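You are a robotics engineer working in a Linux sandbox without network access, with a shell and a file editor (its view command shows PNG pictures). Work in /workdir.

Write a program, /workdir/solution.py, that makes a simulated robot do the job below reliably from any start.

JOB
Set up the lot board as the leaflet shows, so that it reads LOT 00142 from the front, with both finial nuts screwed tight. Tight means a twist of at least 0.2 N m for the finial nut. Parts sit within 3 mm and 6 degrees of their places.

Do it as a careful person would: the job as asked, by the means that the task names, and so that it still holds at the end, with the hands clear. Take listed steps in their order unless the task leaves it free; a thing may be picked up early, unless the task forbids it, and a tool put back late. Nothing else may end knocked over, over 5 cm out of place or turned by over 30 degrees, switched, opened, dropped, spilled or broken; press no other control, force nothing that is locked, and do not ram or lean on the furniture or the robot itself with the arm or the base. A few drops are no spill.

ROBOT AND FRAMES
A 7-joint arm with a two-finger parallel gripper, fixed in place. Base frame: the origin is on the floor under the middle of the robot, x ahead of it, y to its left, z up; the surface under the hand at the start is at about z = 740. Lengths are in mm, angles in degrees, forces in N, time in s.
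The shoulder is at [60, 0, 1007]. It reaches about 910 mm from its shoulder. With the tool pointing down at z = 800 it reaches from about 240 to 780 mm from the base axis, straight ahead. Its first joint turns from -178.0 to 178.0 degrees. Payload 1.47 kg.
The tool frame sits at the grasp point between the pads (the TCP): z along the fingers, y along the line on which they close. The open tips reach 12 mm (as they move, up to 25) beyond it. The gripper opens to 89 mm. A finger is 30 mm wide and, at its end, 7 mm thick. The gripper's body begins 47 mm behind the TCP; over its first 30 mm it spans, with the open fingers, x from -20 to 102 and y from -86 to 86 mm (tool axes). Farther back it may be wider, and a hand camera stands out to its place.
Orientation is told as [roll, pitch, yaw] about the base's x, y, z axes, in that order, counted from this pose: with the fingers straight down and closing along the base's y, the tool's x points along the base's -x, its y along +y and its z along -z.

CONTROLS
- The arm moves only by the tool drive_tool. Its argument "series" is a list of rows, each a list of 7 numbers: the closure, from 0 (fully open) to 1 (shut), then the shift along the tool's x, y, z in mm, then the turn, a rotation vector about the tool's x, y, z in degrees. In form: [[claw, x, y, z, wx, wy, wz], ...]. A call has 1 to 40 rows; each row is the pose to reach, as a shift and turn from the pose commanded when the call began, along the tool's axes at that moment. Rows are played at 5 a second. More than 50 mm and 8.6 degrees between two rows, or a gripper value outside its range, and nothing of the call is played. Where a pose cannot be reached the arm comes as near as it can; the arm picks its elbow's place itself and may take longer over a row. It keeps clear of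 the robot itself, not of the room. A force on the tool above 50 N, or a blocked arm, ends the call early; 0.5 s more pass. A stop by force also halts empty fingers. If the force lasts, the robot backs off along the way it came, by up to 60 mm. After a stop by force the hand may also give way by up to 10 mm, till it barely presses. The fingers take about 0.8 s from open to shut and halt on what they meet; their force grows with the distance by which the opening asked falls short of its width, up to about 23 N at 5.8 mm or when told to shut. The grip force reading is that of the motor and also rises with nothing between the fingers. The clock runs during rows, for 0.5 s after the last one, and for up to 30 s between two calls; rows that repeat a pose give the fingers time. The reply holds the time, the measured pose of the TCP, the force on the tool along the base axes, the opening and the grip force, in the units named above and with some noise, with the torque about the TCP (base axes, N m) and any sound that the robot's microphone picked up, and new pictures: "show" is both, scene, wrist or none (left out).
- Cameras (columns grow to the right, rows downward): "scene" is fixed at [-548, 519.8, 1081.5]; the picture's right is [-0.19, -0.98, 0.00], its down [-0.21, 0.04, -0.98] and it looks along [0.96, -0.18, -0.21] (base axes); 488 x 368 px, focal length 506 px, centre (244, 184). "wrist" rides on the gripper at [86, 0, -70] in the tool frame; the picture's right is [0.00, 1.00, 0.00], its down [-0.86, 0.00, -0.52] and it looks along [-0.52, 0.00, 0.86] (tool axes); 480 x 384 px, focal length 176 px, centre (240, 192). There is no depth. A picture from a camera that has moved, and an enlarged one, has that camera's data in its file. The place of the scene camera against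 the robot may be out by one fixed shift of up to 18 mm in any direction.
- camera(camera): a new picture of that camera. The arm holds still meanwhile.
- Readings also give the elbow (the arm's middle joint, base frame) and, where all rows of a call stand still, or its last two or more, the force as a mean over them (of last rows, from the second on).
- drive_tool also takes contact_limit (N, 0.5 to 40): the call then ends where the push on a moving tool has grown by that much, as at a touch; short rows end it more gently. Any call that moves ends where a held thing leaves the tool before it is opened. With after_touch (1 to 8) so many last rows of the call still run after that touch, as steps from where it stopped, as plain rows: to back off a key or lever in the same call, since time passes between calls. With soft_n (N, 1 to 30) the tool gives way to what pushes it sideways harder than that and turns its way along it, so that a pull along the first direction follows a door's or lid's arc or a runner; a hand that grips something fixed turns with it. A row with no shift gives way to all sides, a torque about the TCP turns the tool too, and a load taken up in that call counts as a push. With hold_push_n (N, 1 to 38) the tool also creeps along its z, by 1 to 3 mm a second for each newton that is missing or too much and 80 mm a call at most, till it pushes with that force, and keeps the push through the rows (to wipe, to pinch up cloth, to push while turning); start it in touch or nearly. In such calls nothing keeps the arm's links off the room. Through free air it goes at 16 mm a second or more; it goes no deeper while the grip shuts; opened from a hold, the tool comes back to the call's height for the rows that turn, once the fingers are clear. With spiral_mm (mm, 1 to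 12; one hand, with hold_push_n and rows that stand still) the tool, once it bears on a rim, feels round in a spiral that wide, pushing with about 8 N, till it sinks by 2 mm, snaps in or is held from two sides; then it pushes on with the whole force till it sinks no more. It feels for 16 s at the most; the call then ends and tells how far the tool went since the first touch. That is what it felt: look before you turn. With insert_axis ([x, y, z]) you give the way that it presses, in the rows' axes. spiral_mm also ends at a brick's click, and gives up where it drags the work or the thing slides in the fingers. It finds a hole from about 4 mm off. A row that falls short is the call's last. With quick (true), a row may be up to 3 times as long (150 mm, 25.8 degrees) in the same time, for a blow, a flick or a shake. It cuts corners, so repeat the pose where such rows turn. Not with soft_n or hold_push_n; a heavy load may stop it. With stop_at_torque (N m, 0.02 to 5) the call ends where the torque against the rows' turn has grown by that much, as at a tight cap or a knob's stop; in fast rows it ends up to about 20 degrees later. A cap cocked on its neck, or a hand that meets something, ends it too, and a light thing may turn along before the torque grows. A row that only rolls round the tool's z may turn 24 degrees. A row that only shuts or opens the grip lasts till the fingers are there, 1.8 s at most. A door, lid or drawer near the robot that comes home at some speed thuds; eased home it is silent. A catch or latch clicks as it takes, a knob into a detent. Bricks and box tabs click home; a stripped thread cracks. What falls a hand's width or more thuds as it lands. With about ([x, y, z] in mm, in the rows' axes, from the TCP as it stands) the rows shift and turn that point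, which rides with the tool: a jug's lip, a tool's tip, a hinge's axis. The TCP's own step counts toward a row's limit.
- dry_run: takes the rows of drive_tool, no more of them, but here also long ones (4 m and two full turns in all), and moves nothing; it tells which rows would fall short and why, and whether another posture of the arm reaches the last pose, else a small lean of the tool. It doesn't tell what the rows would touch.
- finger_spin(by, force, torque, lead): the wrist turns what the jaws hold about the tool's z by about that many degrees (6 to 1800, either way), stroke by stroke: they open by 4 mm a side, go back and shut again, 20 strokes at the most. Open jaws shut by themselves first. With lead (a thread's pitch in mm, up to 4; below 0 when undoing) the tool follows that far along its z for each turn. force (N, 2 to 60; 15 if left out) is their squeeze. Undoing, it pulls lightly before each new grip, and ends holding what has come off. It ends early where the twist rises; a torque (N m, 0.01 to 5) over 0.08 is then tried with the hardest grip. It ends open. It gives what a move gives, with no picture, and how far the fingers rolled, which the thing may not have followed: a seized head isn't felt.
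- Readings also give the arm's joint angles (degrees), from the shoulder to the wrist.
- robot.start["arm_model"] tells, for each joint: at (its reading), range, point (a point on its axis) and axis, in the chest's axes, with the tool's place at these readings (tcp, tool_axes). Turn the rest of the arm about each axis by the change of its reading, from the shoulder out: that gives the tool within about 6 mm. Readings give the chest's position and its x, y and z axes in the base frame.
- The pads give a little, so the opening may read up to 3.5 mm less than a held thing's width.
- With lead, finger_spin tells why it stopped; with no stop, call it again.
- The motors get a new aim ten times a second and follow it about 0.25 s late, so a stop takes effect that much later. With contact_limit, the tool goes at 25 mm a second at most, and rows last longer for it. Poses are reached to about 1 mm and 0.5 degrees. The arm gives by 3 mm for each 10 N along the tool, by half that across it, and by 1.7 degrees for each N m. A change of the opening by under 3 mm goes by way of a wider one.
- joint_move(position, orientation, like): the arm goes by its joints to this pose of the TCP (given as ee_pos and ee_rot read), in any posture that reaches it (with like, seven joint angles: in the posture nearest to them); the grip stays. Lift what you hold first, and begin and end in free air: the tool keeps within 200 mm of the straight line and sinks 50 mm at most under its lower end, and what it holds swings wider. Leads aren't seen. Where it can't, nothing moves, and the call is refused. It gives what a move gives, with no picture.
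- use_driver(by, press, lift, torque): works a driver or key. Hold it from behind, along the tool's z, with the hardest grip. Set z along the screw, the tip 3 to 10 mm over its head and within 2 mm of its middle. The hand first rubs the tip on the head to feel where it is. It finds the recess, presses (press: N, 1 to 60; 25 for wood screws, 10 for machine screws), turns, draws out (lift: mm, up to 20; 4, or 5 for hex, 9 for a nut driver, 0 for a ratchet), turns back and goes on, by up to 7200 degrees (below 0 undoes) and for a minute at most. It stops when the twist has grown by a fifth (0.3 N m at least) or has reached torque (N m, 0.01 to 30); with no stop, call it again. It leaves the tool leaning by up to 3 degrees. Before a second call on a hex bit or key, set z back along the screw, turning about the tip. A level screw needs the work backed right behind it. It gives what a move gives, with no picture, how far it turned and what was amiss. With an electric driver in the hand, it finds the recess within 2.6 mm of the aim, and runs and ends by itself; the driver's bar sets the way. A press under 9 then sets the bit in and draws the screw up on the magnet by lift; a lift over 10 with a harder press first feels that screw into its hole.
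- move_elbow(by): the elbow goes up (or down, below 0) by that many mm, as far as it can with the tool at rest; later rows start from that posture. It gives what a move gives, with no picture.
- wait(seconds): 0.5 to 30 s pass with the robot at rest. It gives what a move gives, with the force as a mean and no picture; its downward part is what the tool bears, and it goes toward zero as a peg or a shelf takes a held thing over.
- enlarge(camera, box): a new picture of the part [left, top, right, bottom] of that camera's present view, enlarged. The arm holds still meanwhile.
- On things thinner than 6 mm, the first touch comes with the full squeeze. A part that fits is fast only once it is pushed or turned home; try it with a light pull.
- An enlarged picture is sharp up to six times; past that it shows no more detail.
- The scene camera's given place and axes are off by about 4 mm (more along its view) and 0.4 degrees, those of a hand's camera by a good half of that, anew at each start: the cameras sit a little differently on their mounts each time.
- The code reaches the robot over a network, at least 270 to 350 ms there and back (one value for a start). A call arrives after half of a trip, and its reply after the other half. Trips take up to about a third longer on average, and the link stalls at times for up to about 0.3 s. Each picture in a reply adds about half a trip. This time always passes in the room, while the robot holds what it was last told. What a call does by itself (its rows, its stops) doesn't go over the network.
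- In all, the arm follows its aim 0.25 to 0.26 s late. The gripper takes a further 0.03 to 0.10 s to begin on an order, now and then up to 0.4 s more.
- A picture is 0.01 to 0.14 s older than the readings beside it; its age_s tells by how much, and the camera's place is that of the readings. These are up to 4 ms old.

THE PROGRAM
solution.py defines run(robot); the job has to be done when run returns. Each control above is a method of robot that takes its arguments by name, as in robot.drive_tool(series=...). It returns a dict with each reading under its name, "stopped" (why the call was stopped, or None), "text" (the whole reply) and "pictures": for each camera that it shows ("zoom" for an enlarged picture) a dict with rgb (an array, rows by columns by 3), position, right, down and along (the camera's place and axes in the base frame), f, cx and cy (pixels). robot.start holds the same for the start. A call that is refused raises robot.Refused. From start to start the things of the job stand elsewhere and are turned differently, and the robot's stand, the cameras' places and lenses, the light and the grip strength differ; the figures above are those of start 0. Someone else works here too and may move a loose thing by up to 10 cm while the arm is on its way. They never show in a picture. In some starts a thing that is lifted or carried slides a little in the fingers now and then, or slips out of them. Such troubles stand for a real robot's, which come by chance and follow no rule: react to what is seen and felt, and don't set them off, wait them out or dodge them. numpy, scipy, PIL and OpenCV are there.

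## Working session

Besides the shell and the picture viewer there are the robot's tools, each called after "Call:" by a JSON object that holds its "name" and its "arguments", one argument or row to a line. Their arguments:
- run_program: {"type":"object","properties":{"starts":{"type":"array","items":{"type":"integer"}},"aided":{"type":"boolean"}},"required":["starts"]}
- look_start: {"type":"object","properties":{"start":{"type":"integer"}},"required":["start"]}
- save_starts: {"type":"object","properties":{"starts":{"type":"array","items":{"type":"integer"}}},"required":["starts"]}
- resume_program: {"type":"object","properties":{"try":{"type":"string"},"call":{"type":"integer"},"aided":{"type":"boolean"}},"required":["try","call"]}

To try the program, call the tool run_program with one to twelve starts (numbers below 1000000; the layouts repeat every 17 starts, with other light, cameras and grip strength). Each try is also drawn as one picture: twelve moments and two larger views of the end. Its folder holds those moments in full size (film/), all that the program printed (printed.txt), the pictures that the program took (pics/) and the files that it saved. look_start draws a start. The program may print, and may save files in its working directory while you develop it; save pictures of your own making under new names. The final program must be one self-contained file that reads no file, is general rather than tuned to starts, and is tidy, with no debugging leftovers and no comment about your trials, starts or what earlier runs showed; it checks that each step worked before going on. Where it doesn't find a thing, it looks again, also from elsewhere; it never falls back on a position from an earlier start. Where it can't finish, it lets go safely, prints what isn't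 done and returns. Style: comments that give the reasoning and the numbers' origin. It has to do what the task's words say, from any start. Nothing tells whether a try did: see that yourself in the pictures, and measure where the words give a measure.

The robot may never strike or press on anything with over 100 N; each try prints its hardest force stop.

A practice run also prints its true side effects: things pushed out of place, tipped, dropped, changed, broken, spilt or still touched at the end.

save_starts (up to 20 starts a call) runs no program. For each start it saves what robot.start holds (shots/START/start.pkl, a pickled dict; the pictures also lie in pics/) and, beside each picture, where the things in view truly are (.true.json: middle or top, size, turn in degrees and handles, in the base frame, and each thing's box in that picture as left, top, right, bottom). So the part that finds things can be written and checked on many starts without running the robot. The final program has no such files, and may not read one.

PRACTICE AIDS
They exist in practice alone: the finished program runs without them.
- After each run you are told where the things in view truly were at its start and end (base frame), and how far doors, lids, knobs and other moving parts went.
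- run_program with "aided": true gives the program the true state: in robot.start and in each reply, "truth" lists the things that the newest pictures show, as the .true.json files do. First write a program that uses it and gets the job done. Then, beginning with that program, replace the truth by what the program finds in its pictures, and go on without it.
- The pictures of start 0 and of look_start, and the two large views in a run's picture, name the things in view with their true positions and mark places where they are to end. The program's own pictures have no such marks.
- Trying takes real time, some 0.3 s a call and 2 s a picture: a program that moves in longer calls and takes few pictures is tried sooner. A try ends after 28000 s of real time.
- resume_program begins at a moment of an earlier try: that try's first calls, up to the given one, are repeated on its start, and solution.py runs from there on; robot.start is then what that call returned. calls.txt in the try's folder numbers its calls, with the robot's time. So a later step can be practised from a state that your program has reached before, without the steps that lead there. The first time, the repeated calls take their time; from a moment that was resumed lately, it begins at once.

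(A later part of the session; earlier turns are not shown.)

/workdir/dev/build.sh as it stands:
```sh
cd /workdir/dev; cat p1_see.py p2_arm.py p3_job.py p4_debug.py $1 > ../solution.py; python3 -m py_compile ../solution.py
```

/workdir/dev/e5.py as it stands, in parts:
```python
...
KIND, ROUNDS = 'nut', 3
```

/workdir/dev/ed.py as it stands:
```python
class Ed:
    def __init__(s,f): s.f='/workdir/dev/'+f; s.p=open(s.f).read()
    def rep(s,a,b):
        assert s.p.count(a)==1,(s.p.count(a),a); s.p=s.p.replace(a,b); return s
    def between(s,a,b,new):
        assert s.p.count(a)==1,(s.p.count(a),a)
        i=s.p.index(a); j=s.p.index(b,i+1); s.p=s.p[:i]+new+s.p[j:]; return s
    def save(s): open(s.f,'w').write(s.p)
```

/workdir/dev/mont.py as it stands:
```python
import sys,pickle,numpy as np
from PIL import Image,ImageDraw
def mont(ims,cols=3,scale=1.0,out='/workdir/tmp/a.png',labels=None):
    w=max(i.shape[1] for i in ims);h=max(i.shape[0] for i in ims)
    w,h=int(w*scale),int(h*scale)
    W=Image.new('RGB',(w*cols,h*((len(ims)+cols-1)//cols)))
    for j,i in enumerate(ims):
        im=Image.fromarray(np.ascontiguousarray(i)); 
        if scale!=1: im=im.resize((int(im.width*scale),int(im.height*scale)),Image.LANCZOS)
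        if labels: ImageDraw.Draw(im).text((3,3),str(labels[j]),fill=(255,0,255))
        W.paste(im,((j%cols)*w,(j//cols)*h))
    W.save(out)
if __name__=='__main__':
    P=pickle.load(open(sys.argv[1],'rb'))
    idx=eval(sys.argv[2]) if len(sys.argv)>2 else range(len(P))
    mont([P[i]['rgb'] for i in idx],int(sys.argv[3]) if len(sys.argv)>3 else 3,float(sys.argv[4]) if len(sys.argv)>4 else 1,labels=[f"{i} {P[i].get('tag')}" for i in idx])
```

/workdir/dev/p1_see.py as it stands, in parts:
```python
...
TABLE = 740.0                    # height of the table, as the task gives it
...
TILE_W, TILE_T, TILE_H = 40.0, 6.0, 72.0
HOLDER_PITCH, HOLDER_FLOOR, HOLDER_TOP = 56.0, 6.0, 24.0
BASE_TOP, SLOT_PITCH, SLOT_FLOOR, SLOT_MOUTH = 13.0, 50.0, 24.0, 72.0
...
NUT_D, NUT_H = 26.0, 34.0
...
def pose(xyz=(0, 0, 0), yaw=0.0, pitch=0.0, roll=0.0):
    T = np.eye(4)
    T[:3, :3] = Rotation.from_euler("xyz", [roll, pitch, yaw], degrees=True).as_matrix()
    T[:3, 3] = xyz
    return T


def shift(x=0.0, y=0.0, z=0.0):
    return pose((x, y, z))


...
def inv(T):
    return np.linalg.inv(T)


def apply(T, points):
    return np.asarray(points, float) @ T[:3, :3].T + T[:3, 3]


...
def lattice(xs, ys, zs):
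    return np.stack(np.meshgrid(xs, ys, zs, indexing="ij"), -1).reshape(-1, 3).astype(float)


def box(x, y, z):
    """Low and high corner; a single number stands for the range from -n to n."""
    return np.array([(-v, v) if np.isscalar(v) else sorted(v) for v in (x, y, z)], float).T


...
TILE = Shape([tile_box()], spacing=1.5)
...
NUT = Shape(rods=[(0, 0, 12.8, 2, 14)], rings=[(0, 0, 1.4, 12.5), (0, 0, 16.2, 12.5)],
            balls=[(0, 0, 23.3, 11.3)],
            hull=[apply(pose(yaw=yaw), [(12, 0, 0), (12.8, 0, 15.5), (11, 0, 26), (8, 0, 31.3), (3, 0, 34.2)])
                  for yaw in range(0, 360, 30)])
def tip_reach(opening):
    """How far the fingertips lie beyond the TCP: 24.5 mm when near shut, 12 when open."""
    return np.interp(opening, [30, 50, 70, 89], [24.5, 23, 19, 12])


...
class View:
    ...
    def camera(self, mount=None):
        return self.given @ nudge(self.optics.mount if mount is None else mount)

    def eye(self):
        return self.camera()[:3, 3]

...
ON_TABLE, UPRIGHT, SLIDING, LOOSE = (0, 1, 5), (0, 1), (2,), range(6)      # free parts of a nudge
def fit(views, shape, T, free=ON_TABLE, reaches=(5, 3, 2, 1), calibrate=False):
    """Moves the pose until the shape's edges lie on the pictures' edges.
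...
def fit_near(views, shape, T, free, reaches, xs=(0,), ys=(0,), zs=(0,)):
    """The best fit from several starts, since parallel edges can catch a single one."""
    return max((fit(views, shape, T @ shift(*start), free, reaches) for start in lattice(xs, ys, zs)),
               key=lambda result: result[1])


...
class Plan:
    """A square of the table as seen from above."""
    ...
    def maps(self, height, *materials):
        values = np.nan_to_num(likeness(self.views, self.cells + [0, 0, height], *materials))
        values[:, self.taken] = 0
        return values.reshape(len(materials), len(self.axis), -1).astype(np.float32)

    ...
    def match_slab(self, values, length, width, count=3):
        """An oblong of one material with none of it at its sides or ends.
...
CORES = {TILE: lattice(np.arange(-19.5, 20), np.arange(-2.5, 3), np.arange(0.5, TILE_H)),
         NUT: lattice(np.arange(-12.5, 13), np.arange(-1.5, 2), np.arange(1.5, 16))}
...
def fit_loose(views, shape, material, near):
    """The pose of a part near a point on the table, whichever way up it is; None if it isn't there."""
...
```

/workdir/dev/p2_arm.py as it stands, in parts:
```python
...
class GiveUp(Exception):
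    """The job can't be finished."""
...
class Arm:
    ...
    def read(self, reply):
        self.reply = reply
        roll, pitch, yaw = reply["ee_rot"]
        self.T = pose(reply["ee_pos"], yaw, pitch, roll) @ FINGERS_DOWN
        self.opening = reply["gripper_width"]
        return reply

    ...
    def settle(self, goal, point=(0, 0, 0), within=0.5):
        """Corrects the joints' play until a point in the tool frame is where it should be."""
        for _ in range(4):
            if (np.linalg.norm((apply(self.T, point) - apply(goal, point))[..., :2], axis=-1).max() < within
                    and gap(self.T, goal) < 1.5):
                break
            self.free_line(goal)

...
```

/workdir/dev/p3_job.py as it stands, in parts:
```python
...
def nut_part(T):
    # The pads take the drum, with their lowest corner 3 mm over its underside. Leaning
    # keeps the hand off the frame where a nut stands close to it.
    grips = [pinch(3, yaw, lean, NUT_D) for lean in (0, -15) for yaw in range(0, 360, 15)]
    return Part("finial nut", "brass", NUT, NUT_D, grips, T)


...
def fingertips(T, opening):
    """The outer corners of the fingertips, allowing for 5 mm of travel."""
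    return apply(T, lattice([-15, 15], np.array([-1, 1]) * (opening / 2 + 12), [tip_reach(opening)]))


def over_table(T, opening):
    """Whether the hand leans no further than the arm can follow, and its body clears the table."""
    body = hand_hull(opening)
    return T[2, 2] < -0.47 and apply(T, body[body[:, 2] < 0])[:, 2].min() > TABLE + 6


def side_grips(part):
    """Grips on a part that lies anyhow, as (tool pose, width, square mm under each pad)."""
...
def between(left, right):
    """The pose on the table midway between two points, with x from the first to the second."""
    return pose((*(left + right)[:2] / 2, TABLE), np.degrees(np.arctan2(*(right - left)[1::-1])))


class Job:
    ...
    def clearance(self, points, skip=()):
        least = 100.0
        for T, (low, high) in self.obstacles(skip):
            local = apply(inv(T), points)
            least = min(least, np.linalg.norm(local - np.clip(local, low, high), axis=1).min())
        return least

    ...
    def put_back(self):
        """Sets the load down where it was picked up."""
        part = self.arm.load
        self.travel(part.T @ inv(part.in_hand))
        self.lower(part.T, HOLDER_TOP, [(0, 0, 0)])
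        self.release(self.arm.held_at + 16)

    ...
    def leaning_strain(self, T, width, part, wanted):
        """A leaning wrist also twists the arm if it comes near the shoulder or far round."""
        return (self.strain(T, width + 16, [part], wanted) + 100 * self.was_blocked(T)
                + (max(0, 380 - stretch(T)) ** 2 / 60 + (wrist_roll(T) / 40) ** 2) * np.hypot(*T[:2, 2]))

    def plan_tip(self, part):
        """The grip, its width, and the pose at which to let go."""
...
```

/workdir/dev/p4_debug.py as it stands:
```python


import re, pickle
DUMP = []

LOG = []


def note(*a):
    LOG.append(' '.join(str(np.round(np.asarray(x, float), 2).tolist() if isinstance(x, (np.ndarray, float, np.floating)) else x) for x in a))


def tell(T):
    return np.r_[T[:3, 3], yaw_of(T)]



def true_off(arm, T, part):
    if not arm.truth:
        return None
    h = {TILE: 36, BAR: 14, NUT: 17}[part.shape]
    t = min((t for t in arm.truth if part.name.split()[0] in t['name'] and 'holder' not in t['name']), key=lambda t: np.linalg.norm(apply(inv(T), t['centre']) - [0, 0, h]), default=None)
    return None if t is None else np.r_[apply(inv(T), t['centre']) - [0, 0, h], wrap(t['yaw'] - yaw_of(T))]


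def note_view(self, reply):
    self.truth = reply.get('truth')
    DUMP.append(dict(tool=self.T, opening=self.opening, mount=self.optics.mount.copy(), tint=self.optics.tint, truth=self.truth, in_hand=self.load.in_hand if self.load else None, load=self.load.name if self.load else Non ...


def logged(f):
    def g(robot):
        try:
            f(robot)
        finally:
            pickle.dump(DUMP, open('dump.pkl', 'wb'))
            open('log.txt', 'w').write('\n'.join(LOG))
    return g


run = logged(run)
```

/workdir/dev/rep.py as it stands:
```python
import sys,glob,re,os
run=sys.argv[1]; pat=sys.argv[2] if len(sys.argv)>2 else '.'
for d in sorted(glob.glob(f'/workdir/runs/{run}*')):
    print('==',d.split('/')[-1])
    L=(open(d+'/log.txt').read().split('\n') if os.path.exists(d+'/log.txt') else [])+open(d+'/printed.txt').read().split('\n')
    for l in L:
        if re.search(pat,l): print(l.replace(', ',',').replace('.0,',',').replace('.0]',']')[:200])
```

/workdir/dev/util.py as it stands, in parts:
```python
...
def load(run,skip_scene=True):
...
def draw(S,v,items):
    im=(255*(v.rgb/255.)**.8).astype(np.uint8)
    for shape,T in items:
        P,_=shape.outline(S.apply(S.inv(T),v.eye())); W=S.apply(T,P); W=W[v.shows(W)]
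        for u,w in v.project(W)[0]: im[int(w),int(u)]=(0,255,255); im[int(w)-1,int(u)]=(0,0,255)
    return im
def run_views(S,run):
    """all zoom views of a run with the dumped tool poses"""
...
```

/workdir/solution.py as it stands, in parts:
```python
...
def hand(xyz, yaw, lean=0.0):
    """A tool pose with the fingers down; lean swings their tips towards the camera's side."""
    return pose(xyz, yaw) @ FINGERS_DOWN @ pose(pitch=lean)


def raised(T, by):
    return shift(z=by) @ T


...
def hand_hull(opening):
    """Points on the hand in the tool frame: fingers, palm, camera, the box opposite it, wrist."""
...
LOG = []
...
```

```bash
cd /workdir; cd dev; python3 - <<'E'
from ed import Ed
e=Ed('p3_job.py')
e.between('# For a part that has fallen over','def fingertips','''# For a part that has fallen over: the widths by which it can be held along its axes, and the
# ways to set it down with what each costs: standing, lying face up, lying face down. A nut
# rights itself from up to 40 degrees, so it may be let go on the rim of its drum.
WIDTHS = {TILE: {0: TILE_W, 1: TILE_T, 2: TILE_H}, NUT: {0: NUT_D}}
RESTS = {TILE: [(0, np.eye(4)), (100, pose((0, -36, 3), roll=-90)), (130, pose((0, 36, 3), roll=90))],
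         NUT: [(0, np.eye(4)), (10, pose((0, 0, 4.5), roll=-20)), (100, pose((0, -17, 13), roll=-90))]}


''')
e.between('def side_grips(part):','def same_place','''def side_grips(shape, T):
    """Grips on a part that lies anyhow, as (tool pose, width, square mm under each pad)."""
    core = apply(T, CORES[shape])
    centre = core.mean(0)
    lows = np.unique(np.maximum(TABLE + 1.2, [centre[2] - 12, core[:, 2].max() - 16]))   # fingertip heights
    for axis, width in WIDTHS[shape].items():
        if abs(T[2, axis]) > 0.4:
            continue
        for y in (T[:3, axis], -T[:3, axis]):
            square = pose(centre, np.degrees(np.arctan2(-y[0], y[1])), roll=np.degrees(np.arcsin(y[2])))
            for along, lean, low in lattice(np.arange(-18, 19, 6), np.arange(-60, 61, 15), lows):
                grip = square @ hand((along, 0, 0), 0, lean) @ shift(z=-tip_reach(width))
                sink = fingertips(grip, width)[:, 2].min() - low
                grip = shift(*-sink * square[:3, 2] / square[2, 2]) @ grip
                x, _, z = apply(inv(grip), core).T
                area = np.sum((abs(x) < 15) & (z < tip_reach(width))) / width
                if area > 15 and over_table(grip, width + 16):
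                    yield grip, width, area


''')
e.between('''        plans = []
        for goal, width, area''','        if not plans:','''        plans = []
        for T in [part.T @ pose(yaw=turn) for turn in range(0, 360, 15 if part.shape is NUT else 360)]:
            for goal, width, area in side_grips(part.shape, T):
                if self.clearance(apply(goal, hand_hull(width + 16)), [part]) < 1:
                    continue
                strain = self.leaning_strain(goal, width, part, 15) + 300 / area + 100 * abs(goal[2, 1])
                for cost, rest in RESTS[part.shape]:
                    end = shift(z=TABLE) @ rest @ inv(T) @ goal
                    drop = max(0, TABLE + 1 - fingertips(end, width)[:, 2].min())
                    if drop < 1 and over_table(raised(end, drop), width + 16):
                        plans.append((strain + cost + 10 * (goal[2, 2] + end[2, 2]),
                                      goal, width, rest[1, 2], raised(end, drop)))
''')
e.save()
e=Ed('p1_see.py')
e.between('''    if shape is TILE:       # one that stands''','    for T, support in sorted(fits','''    # One that stands on or beside something may show little but its top.
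    plan = Plan(views, near, 120)
    top, length, width = (TILE_H - 1, TILE_W, TILE_T) if shape is TILE else (NUT_H - 11, 20, 20)
    for height in (0, HOLDER_FLOOR, BASE_TOP, SLOT_FLOOR):
        _, T = plan.match_slab(plan.maps(height + top, material)[0], length, width, 1)[0]
        T = fit_near(views, shape, shift(z=height) @ T, ON_TABLE, (4, 2), (-3, 3), (-2, 2))[0]
        fits.append(fit(views, shape, T, LOOSE, (2, 1)))
''')
e.save()
E
cd ..; sh dev/build.sh
cat > dev/t41.py <<'E'
import sys; sys.path.insert(0,'/workdir'); sys.path.insert(0,'/workdir/dev')
import solution as S, numpy as np, time
from util import *
V=run_views(S,'030_start77'); ims=[]
F=S.pose((457,414,740),-41)
for i,v in enumerate(V):
    if abs(v.eye()[2]-1143)<12 and abs(V[i+1].eye()[2]-1043)<15 and V[i+1].f>500:
        vs=V[i+1:i+4]
        for w in vs: w.screens+= [(F,[S.box(156,11,(0,126))])]
        w=vs[0]; ray=w.camera()[:3,:3]@np.r_[(w.size/2-w.centre)/w.f,1]; near=w.eye()+ray*(740-w.eye()[2])/ray[2]
        S.LOG.clear(); t=time.time(); T=S.fit_loose(vs,S.NUT,'brass',near)
        print(i,round(time.time()-t,1),S.LOG[:2],[t['centre'] for t in vs[0].e['truth'] if 'nut' in t['name']])
        if T is not None: ims+=[draw(S,w,[(S.NUT,T)]) for w in vs]
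mont(ims,6,.66)
class R:
    start=pickle.load(open('shots/9/start.pkl','rb'))
job=S.Job(R); job.frame=F; job.bar_on=True
job.free_spots=lambda:[np.array([187,445,740.])]
for T in (S.pose((404,437,764)),S.pose((187,445,753),30,0,-103),S.pose((187,445,753),100,0,-103),S.pose((187,445,753),200,0,-103),S.pose((187,445,753),300,0,-90)):
    S.LOG.clear(); t=time.time(); job.plan_tip(S.nut_part(T)); print(S.LOG,time.time()-t)
E
python3 dev/t41.py
```

```text
15 2.3 ['  loose [390.35, 420.94, 776.26] [-0.0, -0.01, 1.0] 0.95 0.89'] [[390.0, 420.0, 773.0], [489.0, 113.0, 757.0]]
20 2.1 ['  loose [192.71, 447.03, 752.63] [-0.6, 0.78, -0.16] 0.9 0.99'] [[196.0, 445.0, 752.0], [489.0, 113.0, 757.0]]
25 2.1 ['  loose [122.63, 483.08, 753.27] [0.53, 0.85, 0.01] 0.92 0.91'] [[124.0, 479.0, 753.0], [489.0, 113.0, 757.0]]
30 2.2 ['  loose [204.89, 447.12, 760.52] [0.01, -0.01, 1.0] 0.95 0.95'] [[205.0, 446.0, 757.0], [489.0, 113.0, 757.0]]
37 2.3 ['  loose [262.85, 479.22, 760.73] [0.01, 0.01, 1.0] 0.93 0.94'] [[262.0, 478.0, 757.0], [489.0, 113.0, 757.0]]
44 2.1 ['  loose [404.07, 438.32, 784.87] [0.03, -0.01, 1.0] 0.94 0.95'] [[404.0, 437.0, 781.0], [489.0, 113.0, 757.0]]
['  tip 241.05 26.0 leans [15.02, 5.07] lying 0.34 roll -172.98 -0.91 end [189.33, 453.7, 773.37, -105.0] 374.59 [0.05]'] 6.787328243255615
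['  tip 2.08 26.0 leans [30.01, 53.0] lying 0.34 roll -44.16 75.79 end [172.71, 445.0, 767.72, 180.0] 385.97 [3.71]'] 2.529219150543213
['  tip 11.97 26.0 leans [60.0, 23.01] lying 0.34 roll 66.75 -0.91 end [189.71, 455.12, 769.46, -105.0] 500.16 [0.01]'] 2.4489033222198486
['  tip 80.23 26.0 leans [30.01, 53.0] lying 0.34 roll 142.52 75.79 end [172.71, 445.0, 767.72, 180.0] 385.97 [3.71]'] 2.4154019355773926
['  tip 5.13 26.0 leans [15.02, 55.0] lying 0.34 roll 42.33 74.99 end [179.33, 445.0, 769.47, 180.0] 386.75 [3.71]'] 2.561661720275879
```

View /workdir/tmp/a.png

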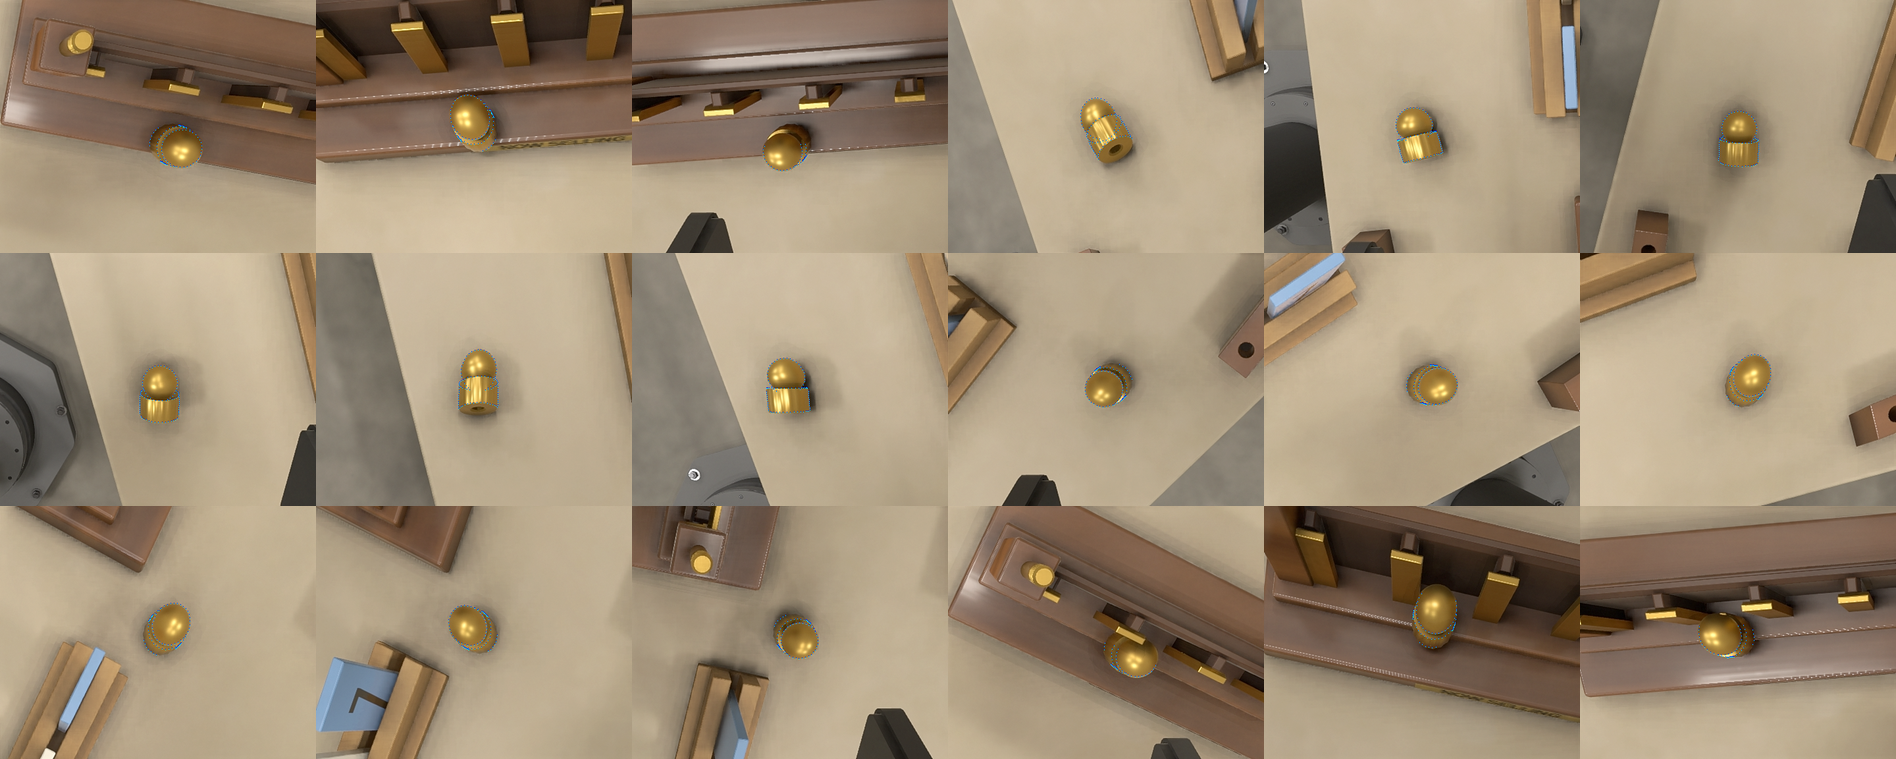

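```bash
cd /workdir; sed -i "s/^KIND, ROUNDS = .*/KIND, ROUNDS = 'bar', 3/" dev/e5.py; cat >> dev/e5.py <<'E'


def persist(self, step, *args):
    for _ in range(3):
        try:
            if self.arm.load and self.arm.load.lost:
                self.put_back()
            return step(*args)
        except Trouble as why:
            note('TROUBLE', why, tell(self.arm.T), self.arm.reply['time_s'])
    raise GiveUp("three times")


Job.persist = persist
E
sh dev/build.sh e5.py
```

```text
(no output)
```

Call:
{"name": "run_program", "arguments": {
  "starts": [72,73,74,75,76,77],
  "aided": true
}}

```text
start 72: the program ran to its end; ended at 188 s after 86 calls; force stops 0; side effects: none; picture: runs/031_start72/film.png
truly, at the start (base frame, mm): lot board frame middle [465.0, 274.0, 809.0], turned -46.0 degrees; number zero tile middle [300.0, 553.0, 782.0], turned -56.0 degrees; number zero tile middle [754.0, -49.0, 782.0], turned -34.0 degrees; number one tile middle [615.0, 46.0, 782.0], turned -34.0 degrees; number four tile middle [269.0, 599.0, 782.0], turned -56.0 degrees; number two tile middle [662.0, 15.0, 782.0], turned -34.0 degrees; header bar middle [388.0, 155.0, 754.0], turned 153.0 degrees; finial nut middle [186.0, 375.0, 757.0], turned 150.0 degrees; finial nut middle [500.0, -49.0, 757.0], turned 170.0 degrees; number seven tile middle [332.0, 506.0, 782.0], turned -56.0 degrees; leaflet middle [589.0, 386.0, 873.0], turned -46.0 degrees; tile holder middle [300.0, 553.0, 752.0], turned -56.0 degrees
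truly, at the end (base frame, mm): lot board frame middle [465.0, 274.0, 809.0], turned -46.0 degrees; number zero tile middle [300.0, 553.0, 782.0], turned -56.0 degrees; number zero tile middle [754.0, -49.0, 782.0], turned -34.0 degrees; number one tile middle [615.0, 46.0, 782.0], turned -34.0 degrees; number four tile middle [269.0, 599.0, 782.0], turned -56.0 degrees; number two tile middle [662.0, 15.0, 782.0], turned -34.0 degrees; header bar middle [388.0, 183.0, 760.0], turned -14.0 degrees; finial nut middle [186.0, 375.0, 757.0], turned 150.0 degrees; finial nut middle [500.0, -49.0, 757.0], turned 170.0 degrees
gave up in round 1 the header bar isn't to be seen

start 73: the program ran to its end; ended at 164 s after 75 calls; force stops 0; side effects: none; picture: runs/031_start73/film.png
truly, at the start (base frame, mm): lot board frame middle [419.0, 316.0, 809.0], turned 141.0 degrees; number zero tile middle [206.0, 569.0, 782.0], turned -25.0 degrees; number zero tile middle [738.0, 41.0, 782.0], turned -35.0 degrees; number one tile middle [601.0, 139.0, 782.0], turned -35.0 degrees; number four tile middle [155.0, 592.0, 782.0], turned -25.0 degrees; number two tile middle [647.0, 106.0, 782.0], turned -35.0 degrees; header bar middle [544.0, 377.0, 754.0], turned -45.0 degrees; finial nut middle [347.0, 220.0, 757.0], turned -157.0 degrees; finial nut middle [479.0, 106.0, 757.0], turned -156.0 degrees; number seven tile middle [256.0, 545.0, 782.0], turned -25.0 degrees; tile holder middle [206.0, 569.0, 752.0], turned -25.0 degrees; leaflet middle [590.0, 567.0, 873.0], turned -36.0 degrees
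truly, at the end (base frame, mm): lot board frame middle [419.0, 316.0, 809.0], turned 141.0 degrees; number zero tile middle [206.0, 569.0, 782.0], turned -25.0 degrees; number zero tile middle [738.0, 41.0, 782.0], turned -35.0 degrees; number one tile middle [601.0, 139.0, 782.0], turned -35.0 degrees; number four tile middle [155.0, 592.0, 782.0], turned -25.0 degrees; number two tile middle [647.0, 106.0, 782.0], turned -35.0 degrees; header bar middle [498.0, 336.0, 799.0], turned -126.0 degrees; finial nut middle [347.0, 220.0, 757.0], turned -157.0 degrees; finial nut middle [479.0, 106.0, 757.0], turned -156.0 degrees
gave up in round 1 the header bar isn't to be seen

start 74: the program ran to its end; ended at 340 s after 164 calls; force stops 0; side effects: lb header was dropped, not set down; picture: runs/031_start74/film.png
truly, at the start (base frame, mm): lot board frame middle [427.0, -126.0, 809.0], turned -93.0 degrees; number zero tile middle [459.0, 162.0, 782.0], turned -72.0 degrees; number zero tile middle [479.0, -551.0, 782.0], turned -114.0 degrees; number one tile middle [548.0, -397.0, 782.0], turned -114.0 degrees; number four tile middle [442.0, 216.0, 782.0], turned -72.0 degrees; number two tile middle [525.0, -448.0, 782.0], turned -114.0 degrees; header bar middle [264.0, -286.0, 754.0], turned -98.0 degrees; finial nut middle [321.0, 51.0, 757.0], turned 93.0 degrees; finial nut middle [357.0, -402.0, 757.0], turned 60.0 degrees; number nine tile middle [502.0, -500.0, 782.0], turned -114.0 degrees
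truly, at the end (base frame, mm): lot board frame middle [427.0, -126.0, 809.0], turned -93.0 degrees; number zero tile middle [459.0, 162.0, 782.0], turned -72.0 degrees; number zero tile middle [479.0, -551.0, 782.0], turned -114.0 degrees; number one tile middle [548.0, -397.0, 782.0], turned -114.0 degrees; number four tile middle [442.0, 216.0, 782.0], turned -72.0 degrees; number two tile middle [525.0, -448.0, 782.0], turned -114.0 degrees; header bar middle [256.0, -96.0, 754.0], turned -146.0 degrees; finial nut middle [321.0, 51.0, 757.0], turned 93.0 degrees; finial nut middle [357.0, -402.0, 757.0], turned 60.0 degrees
gave up in round 3 three times

start 75: the program ran to its end; ended at 175 s after 78 calls; force stops 0; side effects: none; picture: runs/031_start75/film.png
truly, at the start (base frame, mm): lot board frame middle [334.0, 440.0, 809.0], turned -58.0 degrees; number zero tile middle [65.0, 629.0, 782.0], turned -13.0 degrees; number zero tile middle [537.0, 93.0, 782.0], turned -55.0 degrees; number one tile middle [439.0, 229.0, 782.0], turned -55.0 degrees; number four tile middle [11.0, 642.0, 782.0], turned -13.0 degrees; number two tile middle [472.0, 184.0, 782.0], turned -55.0 degrees; header bar middle [207.0, 403.0, 754.0], turned 133.0 degrees; finial nut middle [-1.0, 466.0, 757.0], turned -65.0 degrees; finial nut middle [337.0, 221.0, 757.0], turned 43.0 degrees; number seven tile middle [120.0, 616.0, 782.0], turned -13.0 degrees; tile holder middle [65.0, 629.0, 752.0], turned -13.0 degrees
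truly, at the end (base frame, mm): lot board frame middle [334.0, 440.0, 809.0], turned -58.0 degrees; number zero tile middle [65.0, 629.0, 782.0], turned -13.0 degrees; number zero tile middle [537.0, 93.0, 782.0], turned -55.0 degrees; number one tile middle [439.0, 229.0, 782.0], turned -55.0 degrees; number four tile middle [11.0, 642.0, 782.0], turned -13.0 degrees; number two tile middle [472.0, 184.0, 782.0], turned -55.0 degrees; header bar middle [255.0, 347.0, 790.0], turned 1.0 degrees; finial nut middle [-1.0, 466.0, 757.0], turned -65.0 degrees; finial nut middle [337.0, 221.0, 757.0], turned 43.0 degrees
gave up in round 1 the header bar isn't to be seen

start 76: the program ran to its end; ended at 175 s after 86 calls; force stops 0; side effects: none; picture: runs/031_start76/film.png
truly, at the start (base frame, mm): lot board frame middle [506.0, -123.0, 809.0], turned -89.0 degrees; number zero tile middle [469.0, 187.0, 782.0], turned -85.0 degrees; number zero tile middle [536.0, -525.0, 782.0], turned -69.0 degrees; number one tile middle [475.0, -369.0, 782.0], turned -69.0 degrees; number four tile middle [464.0, 243.0, 782.0], turned -85.0 degrees; number two tile middle [496.0, -421.0, 782.0], turned -69.0 degrees; header bar middle [383.0, -63.0, 754.0], turned 96.0 degrees; finial nut middle [329.0, 124.0, 757.0], turned -179.0 degrees; finial nut middle [290.0, -249.0, 757.0], turned -173.0 degrees; number nine tile middle [516.0, -473.0, 782.0], turned -69.0 degrees; tile holder middle [506.0, -447.0, 752.0], turned -69.0 degrees; leaflet middle [742.0, -140.0, 873.0], turned -73.0 degrees
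truly, at the end (base frame, mm): lot board frame middle [506.0, -123.0, 809.0], turned -89.0 degrees; number zero tile middle [469.0, 187.0, 782.0], turned -85.0 degrees; number zero tile middle [536.0, -525.0, 782.0], turned -69.0 degrees; number one tile middle [475.0, -369.0, 782.0], turned -69.0 degrees; number four tile middle [464.0, 243.0, 782.0], turned -85.0 degrees; number two tile middle [496.0, -421.0, 782.0], turned -69.0 degrees; header bar middle [408.0, -123.0, 794.0], turned 30.0 degrees; finial nut middle [329.0, 124.0, 757.0], turned -179.0 degrees; finial nut middle [290.0, -249.0, 757.0], turned -173.0 degrees
gave up in round 1 three times

start 77: the program ran to its end; ended at 467 s after 228 calls; force stops 0; side effects: lb header was dropped, not set down; picture: runs/031_start77/film.png
truly, at the start (base frame, mm): lot board frame middle [457.0, 414.0, 809.0], turned -41.0 degrees; number zero tile middle [193.0, 584.0, 782.0], turned -42.0 degrees; number zero tile middle [694.0, 100.0, 782.0], turned -64.0 degrees; number one tile middle [620.0, 251.0, 782.0], turned -64.0 degrees; number four tile middle [151.0, 622.0, 782.0], turned -42.0 degrees; number two tile middle [645.0, 200.0, 782.0], turned -64.0 degrees; header bar middle [341.0, 268.0, 754.0], turned -39.0 degrees; finial nut middle [246.0, 442.0, 757.0], turned 154.0 degrees; finial nut middle [489.0, 113.0, 757.0], turned 61.0 degrees; number nine tile middle [670.0, 150.0, 782.0], turned -64.0 degrees; tile holder middle [657.0, 175.0, 752.0], turned -64.0 degrees
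truly, at the end (base frame, mm): lot board frame middle [457.0, 414.0, 809.0], turned -41.0 degrees; number zero tile middle [193.0, 584.0, 782.0], turned -42.0 degrees; number zero tile middle [694.0, 100.0, 782.0], turned -64.0 degrees; number one tile middle [620.0, 251.0, 782.0], turned -64.0 degrees; number four tile middle [151.0, 622.0, 782.0], turned -42.0 degrees; number two tile middle [645.0, 200.0, 782.0], turned -64.0 degrees; header bar middle [402.0, 300.0, 751.0], turned -37.0 degrees; finial nut middle [246.0, 442.0, 757.0], turned 154.0 degrees; finial nut middle [489.0, 113.0, 757.0], turned 61.0 degrees
gave up in round 3 three times
```

```bash
cd /workdir; python3 dev/rep.py 031 'FORCED|TROUBLE|HELD|measure|holes' | cut -c1-160; cat > dev/t42.py <<'E'
import sys; sys.path.insert(0,'/workdir'); sys.path.insert(0,'/workdir/dev')
from util import *
ims=[]
for s in range(72,78):
    im=np.array(Image.open(f'runs/031_start{s}/film/'+sorted(os.listdir(f'runs/031_start{s}/film'))[-1]).convert('RGB')); ims.append(im)
mont(ims,3,1.3,labels=list(range(72,78)))
E
python3 dev/t42.py
```

```text
== 031_start72
  measure header bar [387.64,153.64,740,152.86] 0.7 0.96 [8.41,-0.82,-0.13] true [0.29,-1.37,0,0.14]
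  holes 284.3 [-0.35,-0.35,-0.1] true [0.65,-1.02,0,0.24]
HELD 112.9
FORCED header bar 37 45 [460.7,268.78,915.84,-39.4] 125.4
  measure header bar [393.35,190.54,740,164.83] 0.29 0.51 [-1.81,-7.91,-0.58] true [3.19,8.68,6,-178.83]
TROUBLE the header bar isn't where it was [376.2,257.6,949.6,-135.08] 149.6
== 031_start73
  measure header bar [545.07,377.32,740,134.31] 0.74 0.97 [-1.43,-1.74,-0.42] true [0.52,0.98,0,-179.31]
  holes 284.1 [-0.35,0.55,0.18] true [-0.17,-1.53,0,0.51]
HELD 117.6
FORCED header bar 18 39 [466.22,336.2,917.9,-142.9] 125.8
== 031_start74
  measure header bar [263.99,-286.83,740,82.6] 0.69 1.0 [2.92,1.87,0.11] true [0.83,0.1,0,179.4]
  holes 284.2 [-0.1,-0.1,-0.32] true [-0.73,0,0,-0.28]
HELD 122.7
FORCED header bar 8 10 [427.26,-126.44,918.2,-93.15] 128.2
  measure header bar [277.51,-132.66,740,70.91] 0.84 1.0 [-0.45,0.49,0.06] true [0.78,-0.25,0,-179.91]
  holes 284.3 [-0.15,0.6,-0.24] true [-0.63,-0.36,0,0.33]
HELD 184.1
FORCED header bar 1 6 [389.71,-133.47,918.76,-97.2] 187.7
  measure header bar [296.77,-130.56,740,79.92] 0.69 1.0 [0.19,0.55,0.07] true [0.77,-1.12,0,-179.92]
  holes 284.3 [-0.05,-0.5,-0.32] true [0.82,-0.61,0,-179.6]
HELD 264.5
FORCED header bar 15 39 [341.45,-130.86,916.05,3.7] 271.6
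  measure header bar [370.57,-12.11,740,38.18] 0.39 0.52 [1.97,-0.31,-0.56] true [-141.91,4.88,0,175.82]
TROUBLE the header bar isn't where it was [385.8,-120.9,949.1,-165.21] 283.6
  measure header bar [257.4,-101.1,740,34.55] 0.23 0.45 [0.4,-2.88,-0.03] true [1.74,5,0,179.45]
TROUBLE the header bar isn't where it was [272.4,-227.4,948.3,-149.84] 321.6
  measure header bar [367.31,-20.53,740,38.61] 0.38 0.55 [-6.92,-4.65,-0.01] true [-134.08,10.49,0,175.39]
TROUBLE the header bar isn't where it was [386.1,-123.3,949.1,-164.67] 334.4
== 031_start75
  measure header bar [205.37,402.8,740,132.9] 0.72 0.91 [0.57,2.27,-0.37] true [-0.96,-1.33,0,0.1]
  holes 284.1 [-0.85,-0.1,0.16] true [-0.11,-1.23,0,-0.06]
HELD 118.1
FORCED header bar 38 44 [330.91,439.44,918.68,-56.7] 131.0
== 031_start76
  measure header bar [382.84,-62.13,740,96.25] 0.64 0.99 [8,0.04,-0.26] true [-0.89,-0.07,0,-0.25]
  holes 283.8 [0.1,-0.3,0.2] true [-0.99,0.24,0,-0.45]
HELD 111.8
FORCED header bar 18 42 [432.97,-90.67,917,3.65] 119.7
  measure header bar [360.98,-144.09,740,30.59] 0.23 0.46 [0.03,3.43,0.66] true [51.21,-5.77,40,-0.59]
TROUBLE the header bar isn't where it was [369.1,-219.8,949.7,149.99] 144.0
  measure header bar [398.89,-120.61,740,29.41] 0.24 0.4 [0.77,5.7,-0.41] true [6.76,-6.55,40,0.59]
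TROUBLE the header bar isn't where it was [407.4,-199.4,951.3,149.79] 156.2
  measure header bar [389.7,-123.38,740,31.5] 0.27 0.41 [-8.28,4.06,-0.47] true [15.81,-9.24,40,-1.5]
TROUBLE the header bar isn't where it was [409.9,-194,948.2,149.87] 168.7
== 031_start77
  measure header bar [340.88,268.64,740,141.26] 0.7 0.99 [0.46,-1.61,0.11] true [-0.5,0.43,0,179.74]
  holes 284.6 [0.2,0.15,0.02] true [0.3,-0.58,0,-0.28]
HELD 102.2
FORCED header bar 2 8 [422.91,369.85,919.12,-40.15] 106.2
  measure header bar [373.99,309.03,740,141.49] 0.81 0.99 [-0.68,0.16,0.05] true [-0.65,0.79,0,-179.49]
  holes 283.9 [0.15,-0,0] true [0.5,-0.79,0,0.51]
HELD 158.7
FORCED header bar 2 6 [453.14,408.67,918.28,-40.35] 162.5
  measure header bar [413.96,356.82,740,140.68] 0.75 0.99 [-0.93,4.7,2.06] true [-0.55,0.61,0,-179.68]
  holes 284.2 [0.2,-0.25,0.06] true [0.35,-0.36,0,0.26]
TROUBLE the header bar was in the fingers' way [422.9,348.6,784,141.05] 210.8
  measure header bar [413.96,356.6,740,140.63] 0.81 0.99 [0.48,0.12,-0.05] true [-0.41,0.43,0,-179.63]
  holes 284.0 [0,-0,0.08] true [0.41,-0.43,0,0.29]
TROUBLE the header bar was in the fingers' way [405.2,364.8,784.3,-39.4] 270.4
  measure header bar [414.27,356.75,740,140.6] 0.83 0.99 [0.3,-0.03,-0.06] true [-0.27,0.75,0,-179.6]
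  holes 284.2 [-0.2,-0.3,0.04] true [0.47,-0.45,0,0.35]
HELD 328.8
FORCED header bar 1 3 [456.95,415.36,918.17,-40.5] 332.6
  measure header bar [397.64,300.3,740,143.38] 0.21 0.85 [3.85,0.27,-0.09] true [-3.67,-2.36,-3,179.62]
TROUBLE the header bar isn't where it was [287.3,244.2,951.5,135.06] 375.7
  measure header bar [397.77,300.26,740,143.38] 0.22 0.84 [3.3,0.04,-0.1] true [-3.55,-2.32,-3,179.62]
TROUBLE the header bar isn't where it was [287.2,244.2,949.4,135.23] 417.8
  measure header bar [400.27,303.66,740,141.72] 0.23 0.74 [3.64,-4.15,-1.63] true [-3.62,1.8,-3,-178.72]
TROUBLE the header bar isn't where it was [286.8,242.5,949.8,134.81] 459.1
```

View /workdir/tmp/a.png

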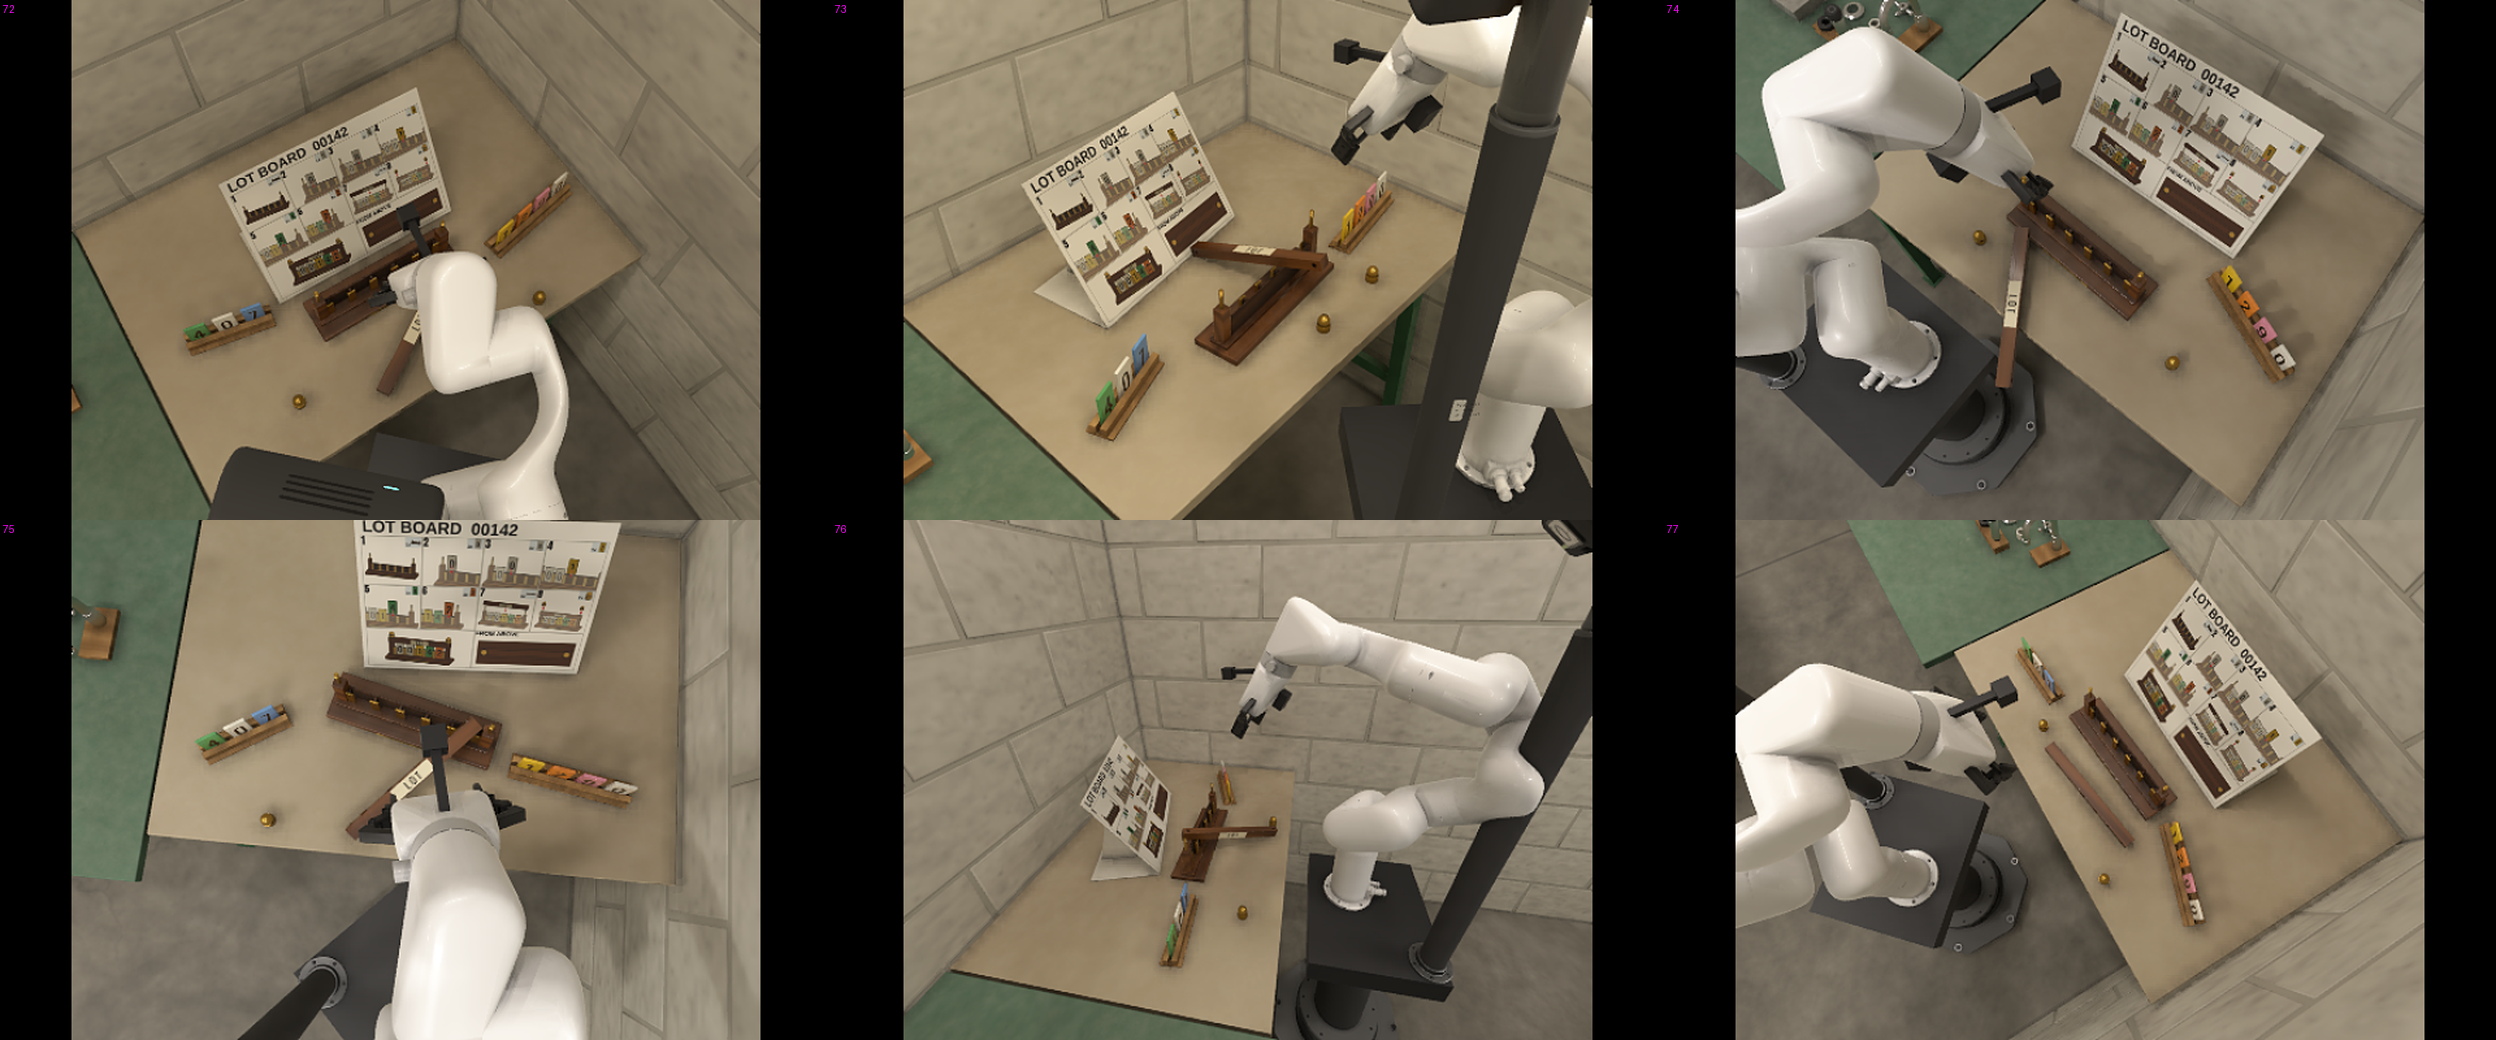

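```bash
cd /workdir; python3 - <<'E'
p=open('dev/e5.py').read()
p=p.replace("KIND, ROUNDS = 'bar', 3","KIND, ROUNDS = 'tile', 3").replace('for _ in range(3):\n        try:','for _ in range(4):\n        try:')
open('dev/e5.py','w').write(p)
E
sh dev/build.sh e5.py
```

```text
(no output)
```

Call:
{"name": "run_program", "arguments": {
  "starts": [72,73,74,76],
  "aided": true
}}

```text
start 72: the program ran to its end; ended at 127 s after 56 calls; force stops 0; side effects: none; picture: runs/032_start72/film.png
truly, at the start (base frame, mm): lot board frame middle [465.0, 274.0, 809.0], turned -46.0 degrees; number zero tile middle [300.0, 553.0, 782.0], turned -56.0 degrees; number zero tile middle [754.0, -49.0, 782.0], turned -34.0 degrees; number one tile middle [615.0, 46.0, 782.0], turned -34.0 degrees; number four tile middle [269.0, 599.0, 782.0], turned -56.0 degrees; number two tile middle [662.0, 15.0, 782.0], turned -34.0 degrees; header bar middle [388.0, 155.0, 754.0], turned 153.0 degrees; finial nut middle [186.0, 375.0, 757.0], turned 150.0 degrees; finial nut middle [500.0, -49.0, 757.0], turned 170.0 degrees; number seven tile middle [332.0, 506.0, 782.0], turned -56.0 degrees; leaflet middle [589.0, 386.0, 873.0], turned -46.0 degrees; tile holder middle [300.0, 553.0, 752.0], turned -56.0 degrees
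truly, at the end (base frame, mm): lot board frame middle [465.0, 274.0, 809.0], turned -46.0 degrees; number zero tile middle [300.0, 553.0, 782.0], turned -56.0 degrees; number zero tile middle [754.0, -49.0, 782.0], turned -34.0 degrees; number one tile middle [615.0, 46.0, 782.0], turned -34.0 degrees; number four tile middle [472.0, 294.0, 790.0], turned -46.0 degrees; number two tile middle [662.0, 15.0, 782.0], turned -34.0 degrees; header bar middle [388.0, 155.0, 754.0], turned 153.0 degrees; finial nut middle [186.0, 375.0, 757.0], turned 150.0 degrees; finial nut middle [500.0, -49.0, 757.0], turned 170.0 degrees
gave up in round 1 the tile 4 has fallen where it can't be gripped

start 73: the program ran to its end; ended at 334 s after 159 calls; force stops 0; side effects: lb four is still touched; picture: runs/032_start73/film.png
truly, at the start (base frame, mm): lot board frame middle [419.0, 316.0, 809.0], turned 141.0 degrees; number zero tile middle [206.0, 569.0, 782.0], turned -25.0 degrees; number zero tile middle [738.0, 41.0, 782.0], turned -35.0 degrees; number one tile middle [601.0, 139.0, 782.0], turned -35.0 degrees; number four tile middle [155.0, 592.0, 782.0], turned -25.0 degrees; number two tile middle [647.0, 106.0, 782.0], turned -35.0 degrees; header bar middle [544.0, 377.0, 754.0], turned -45.0 degrees; finial nut middle [347.0, 220.0, 757.0], turned -157.0 degrees; finial nut middle [479.0, 106.0, 757.0], turned -156.0 degrees; number seven tile middle [256.0, 545.0, 782.0], turned -25.0 degrees; tile holder middle [206.0, 569.0, 752.0], turned -25.0 degrees; leaflet middle [590.0, 567.0, 873.0], turned -36.0 degrees
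truly, at the end (base frame, mm): lot board frame middle [419.0, 316.0, 809.0], turned 141.0 degrees; number zero tile middle [206.0, 569.0, 782.0], turned -25.0 degrees; number zero tile middle [738.0, 41.0, 782.0], turned -35.0 degrees; number one tile middle [601.0, 139.0, 782.0], turned -35.0 degrees; number two tile middle [647.0, 106.0, 782.0], turned -35.0 degrees; header bar middle [544.0, 377.0, 754.0], turned -45.0 degrees; finial nut middle [347.0, 220.0, 757.0], turned -157.0 degrees; finial nut middle [479.0, 106.0, 757.0], turned -156.0 degrees
gave up in round 1 three times

start 74: the program ran to its end; ended at 571 s after 262 calls; force stops 0; side effects: none; picture: runs/032_start74/film.png
truly, at the start (base frame, mm): lot board frame middle [427.0, -126.0, 809.0], turned -93.0 degrees; number zero tile middle [459.0, 162.0, 782.0], turned -72.0 degrees; number zero tile middle [479.0, -551.0, 782.0], turned -114.0 degrees; number one tile middle [548.0, -397.0, 782.0], turned -114.0 degrees; number four tile middle [442.0, 216.0, 782.0], turned -72.0 degrees; number two tile middle [525.0, -448.0, 782.0], turned -114.0 degrees; header bar middle [264.0, -286.0, 754.0], turned -98.0 degrees; finial nut middle [321.0, 51.0, 757.0], turned 93.0 degrees; finial nut middle [357.0, -402.0, 757.0], turned 60.0 degrees; number nine tile middle [502.0, -500.0, 782.0], turned -114.0 degrees
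truly, at the end (base frame, mm): lot board frame middle [427.0, -126.0, 809.0], turned -93.0 degrees; number zero tile middle [459.0, 162.0, 782.0], turned -72.0 degrees; number zero tile middle [479.0, -551.0, 782.0], turned -114.0 degrees; number one tile middle [570.0, 77.0, 776.0], turned 166.0 degrees; number four tile middle [442.0, 216.0, 782.0], turned -72.0 degrees; number two tile middle [525.0, -448.0, 782.0], turned -114.0 degrees; header bar middle [264.0, -286.0, 754.0], turned -98.0 degrees; finial nut middle [321.0, 51.0, 757.0], turned 93.0 degrees; finial nut middle [357.0, -402.0, 757.0], turned 60.0 degrees
all rounds done

start 76: the program ran to its end; ended at 129 s after 58 calls; force stops 0; side effects: none; picture: runs/032_start76/film.png
truly, at the start (base frame, mm): lot board frame middle [506.0, -123.0, 809.0], turned -89.0 degrees; number zero tile middle [469.0, 187.0, 782.0], turned -85.0 degrees; number zero tile middle [536.0, -525.0, 782.0], turned -69.0 degrees; number one tile middle [475.0, -369.0, 782.0], turned -69.0 degrees; number four tile middle [464.0, 243.0, 782.0], turned -85.0 degrees; number two tile middle [496.0, -421.0, 782.0], turned -69.0 degrees; header bar middle [383.0, -63.0, 754.0], turned 96.0 degrees; finial nut middle [329.0, 124.0, 757.0], turned -179.0 degrees; finial nut middle [290.0, -249.0, 757.0], turned -173.0 degrees; number nine tile middle [516.0, -473.0, 782.0], turned -69.0 degrees; tile holder middle [506.0, -447.0, 752.0], turned -69.0 degrees; leaflet middle [742.0, -140.0, 873.0], turned -73.0 degrees
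truly, at the end (base frame, mm): lot board frame middle [506.0, -123.0, 809.0], turned -89.0 degrees; number zero tile middle [469.0, 187.0, 782.0], turned -85.0 degrees; number zero tile middle [600.0, -85.0, 743.0], turned 11.0 degrees; number one tile middle [476.0, -369.0, 782.0], turned -69.0 degrees; number four tile middle [464.0, 243.0, 782.0], turned -85.0 degrees; number two tile middle [496.0, -421.0, 782.0], turned -69.0 degrees; header bar middle [383.0, -63.0, 754.0], turned 96.0 degrees; finial nut middle [329.0, 124.0, 757.0], turned -179.0 degrees; finial nut middle [290.0, -249.0, 757.0], turned -173.0 degrees
gave up in round 1 the tile 0 has fallen where it can't be gripped
```

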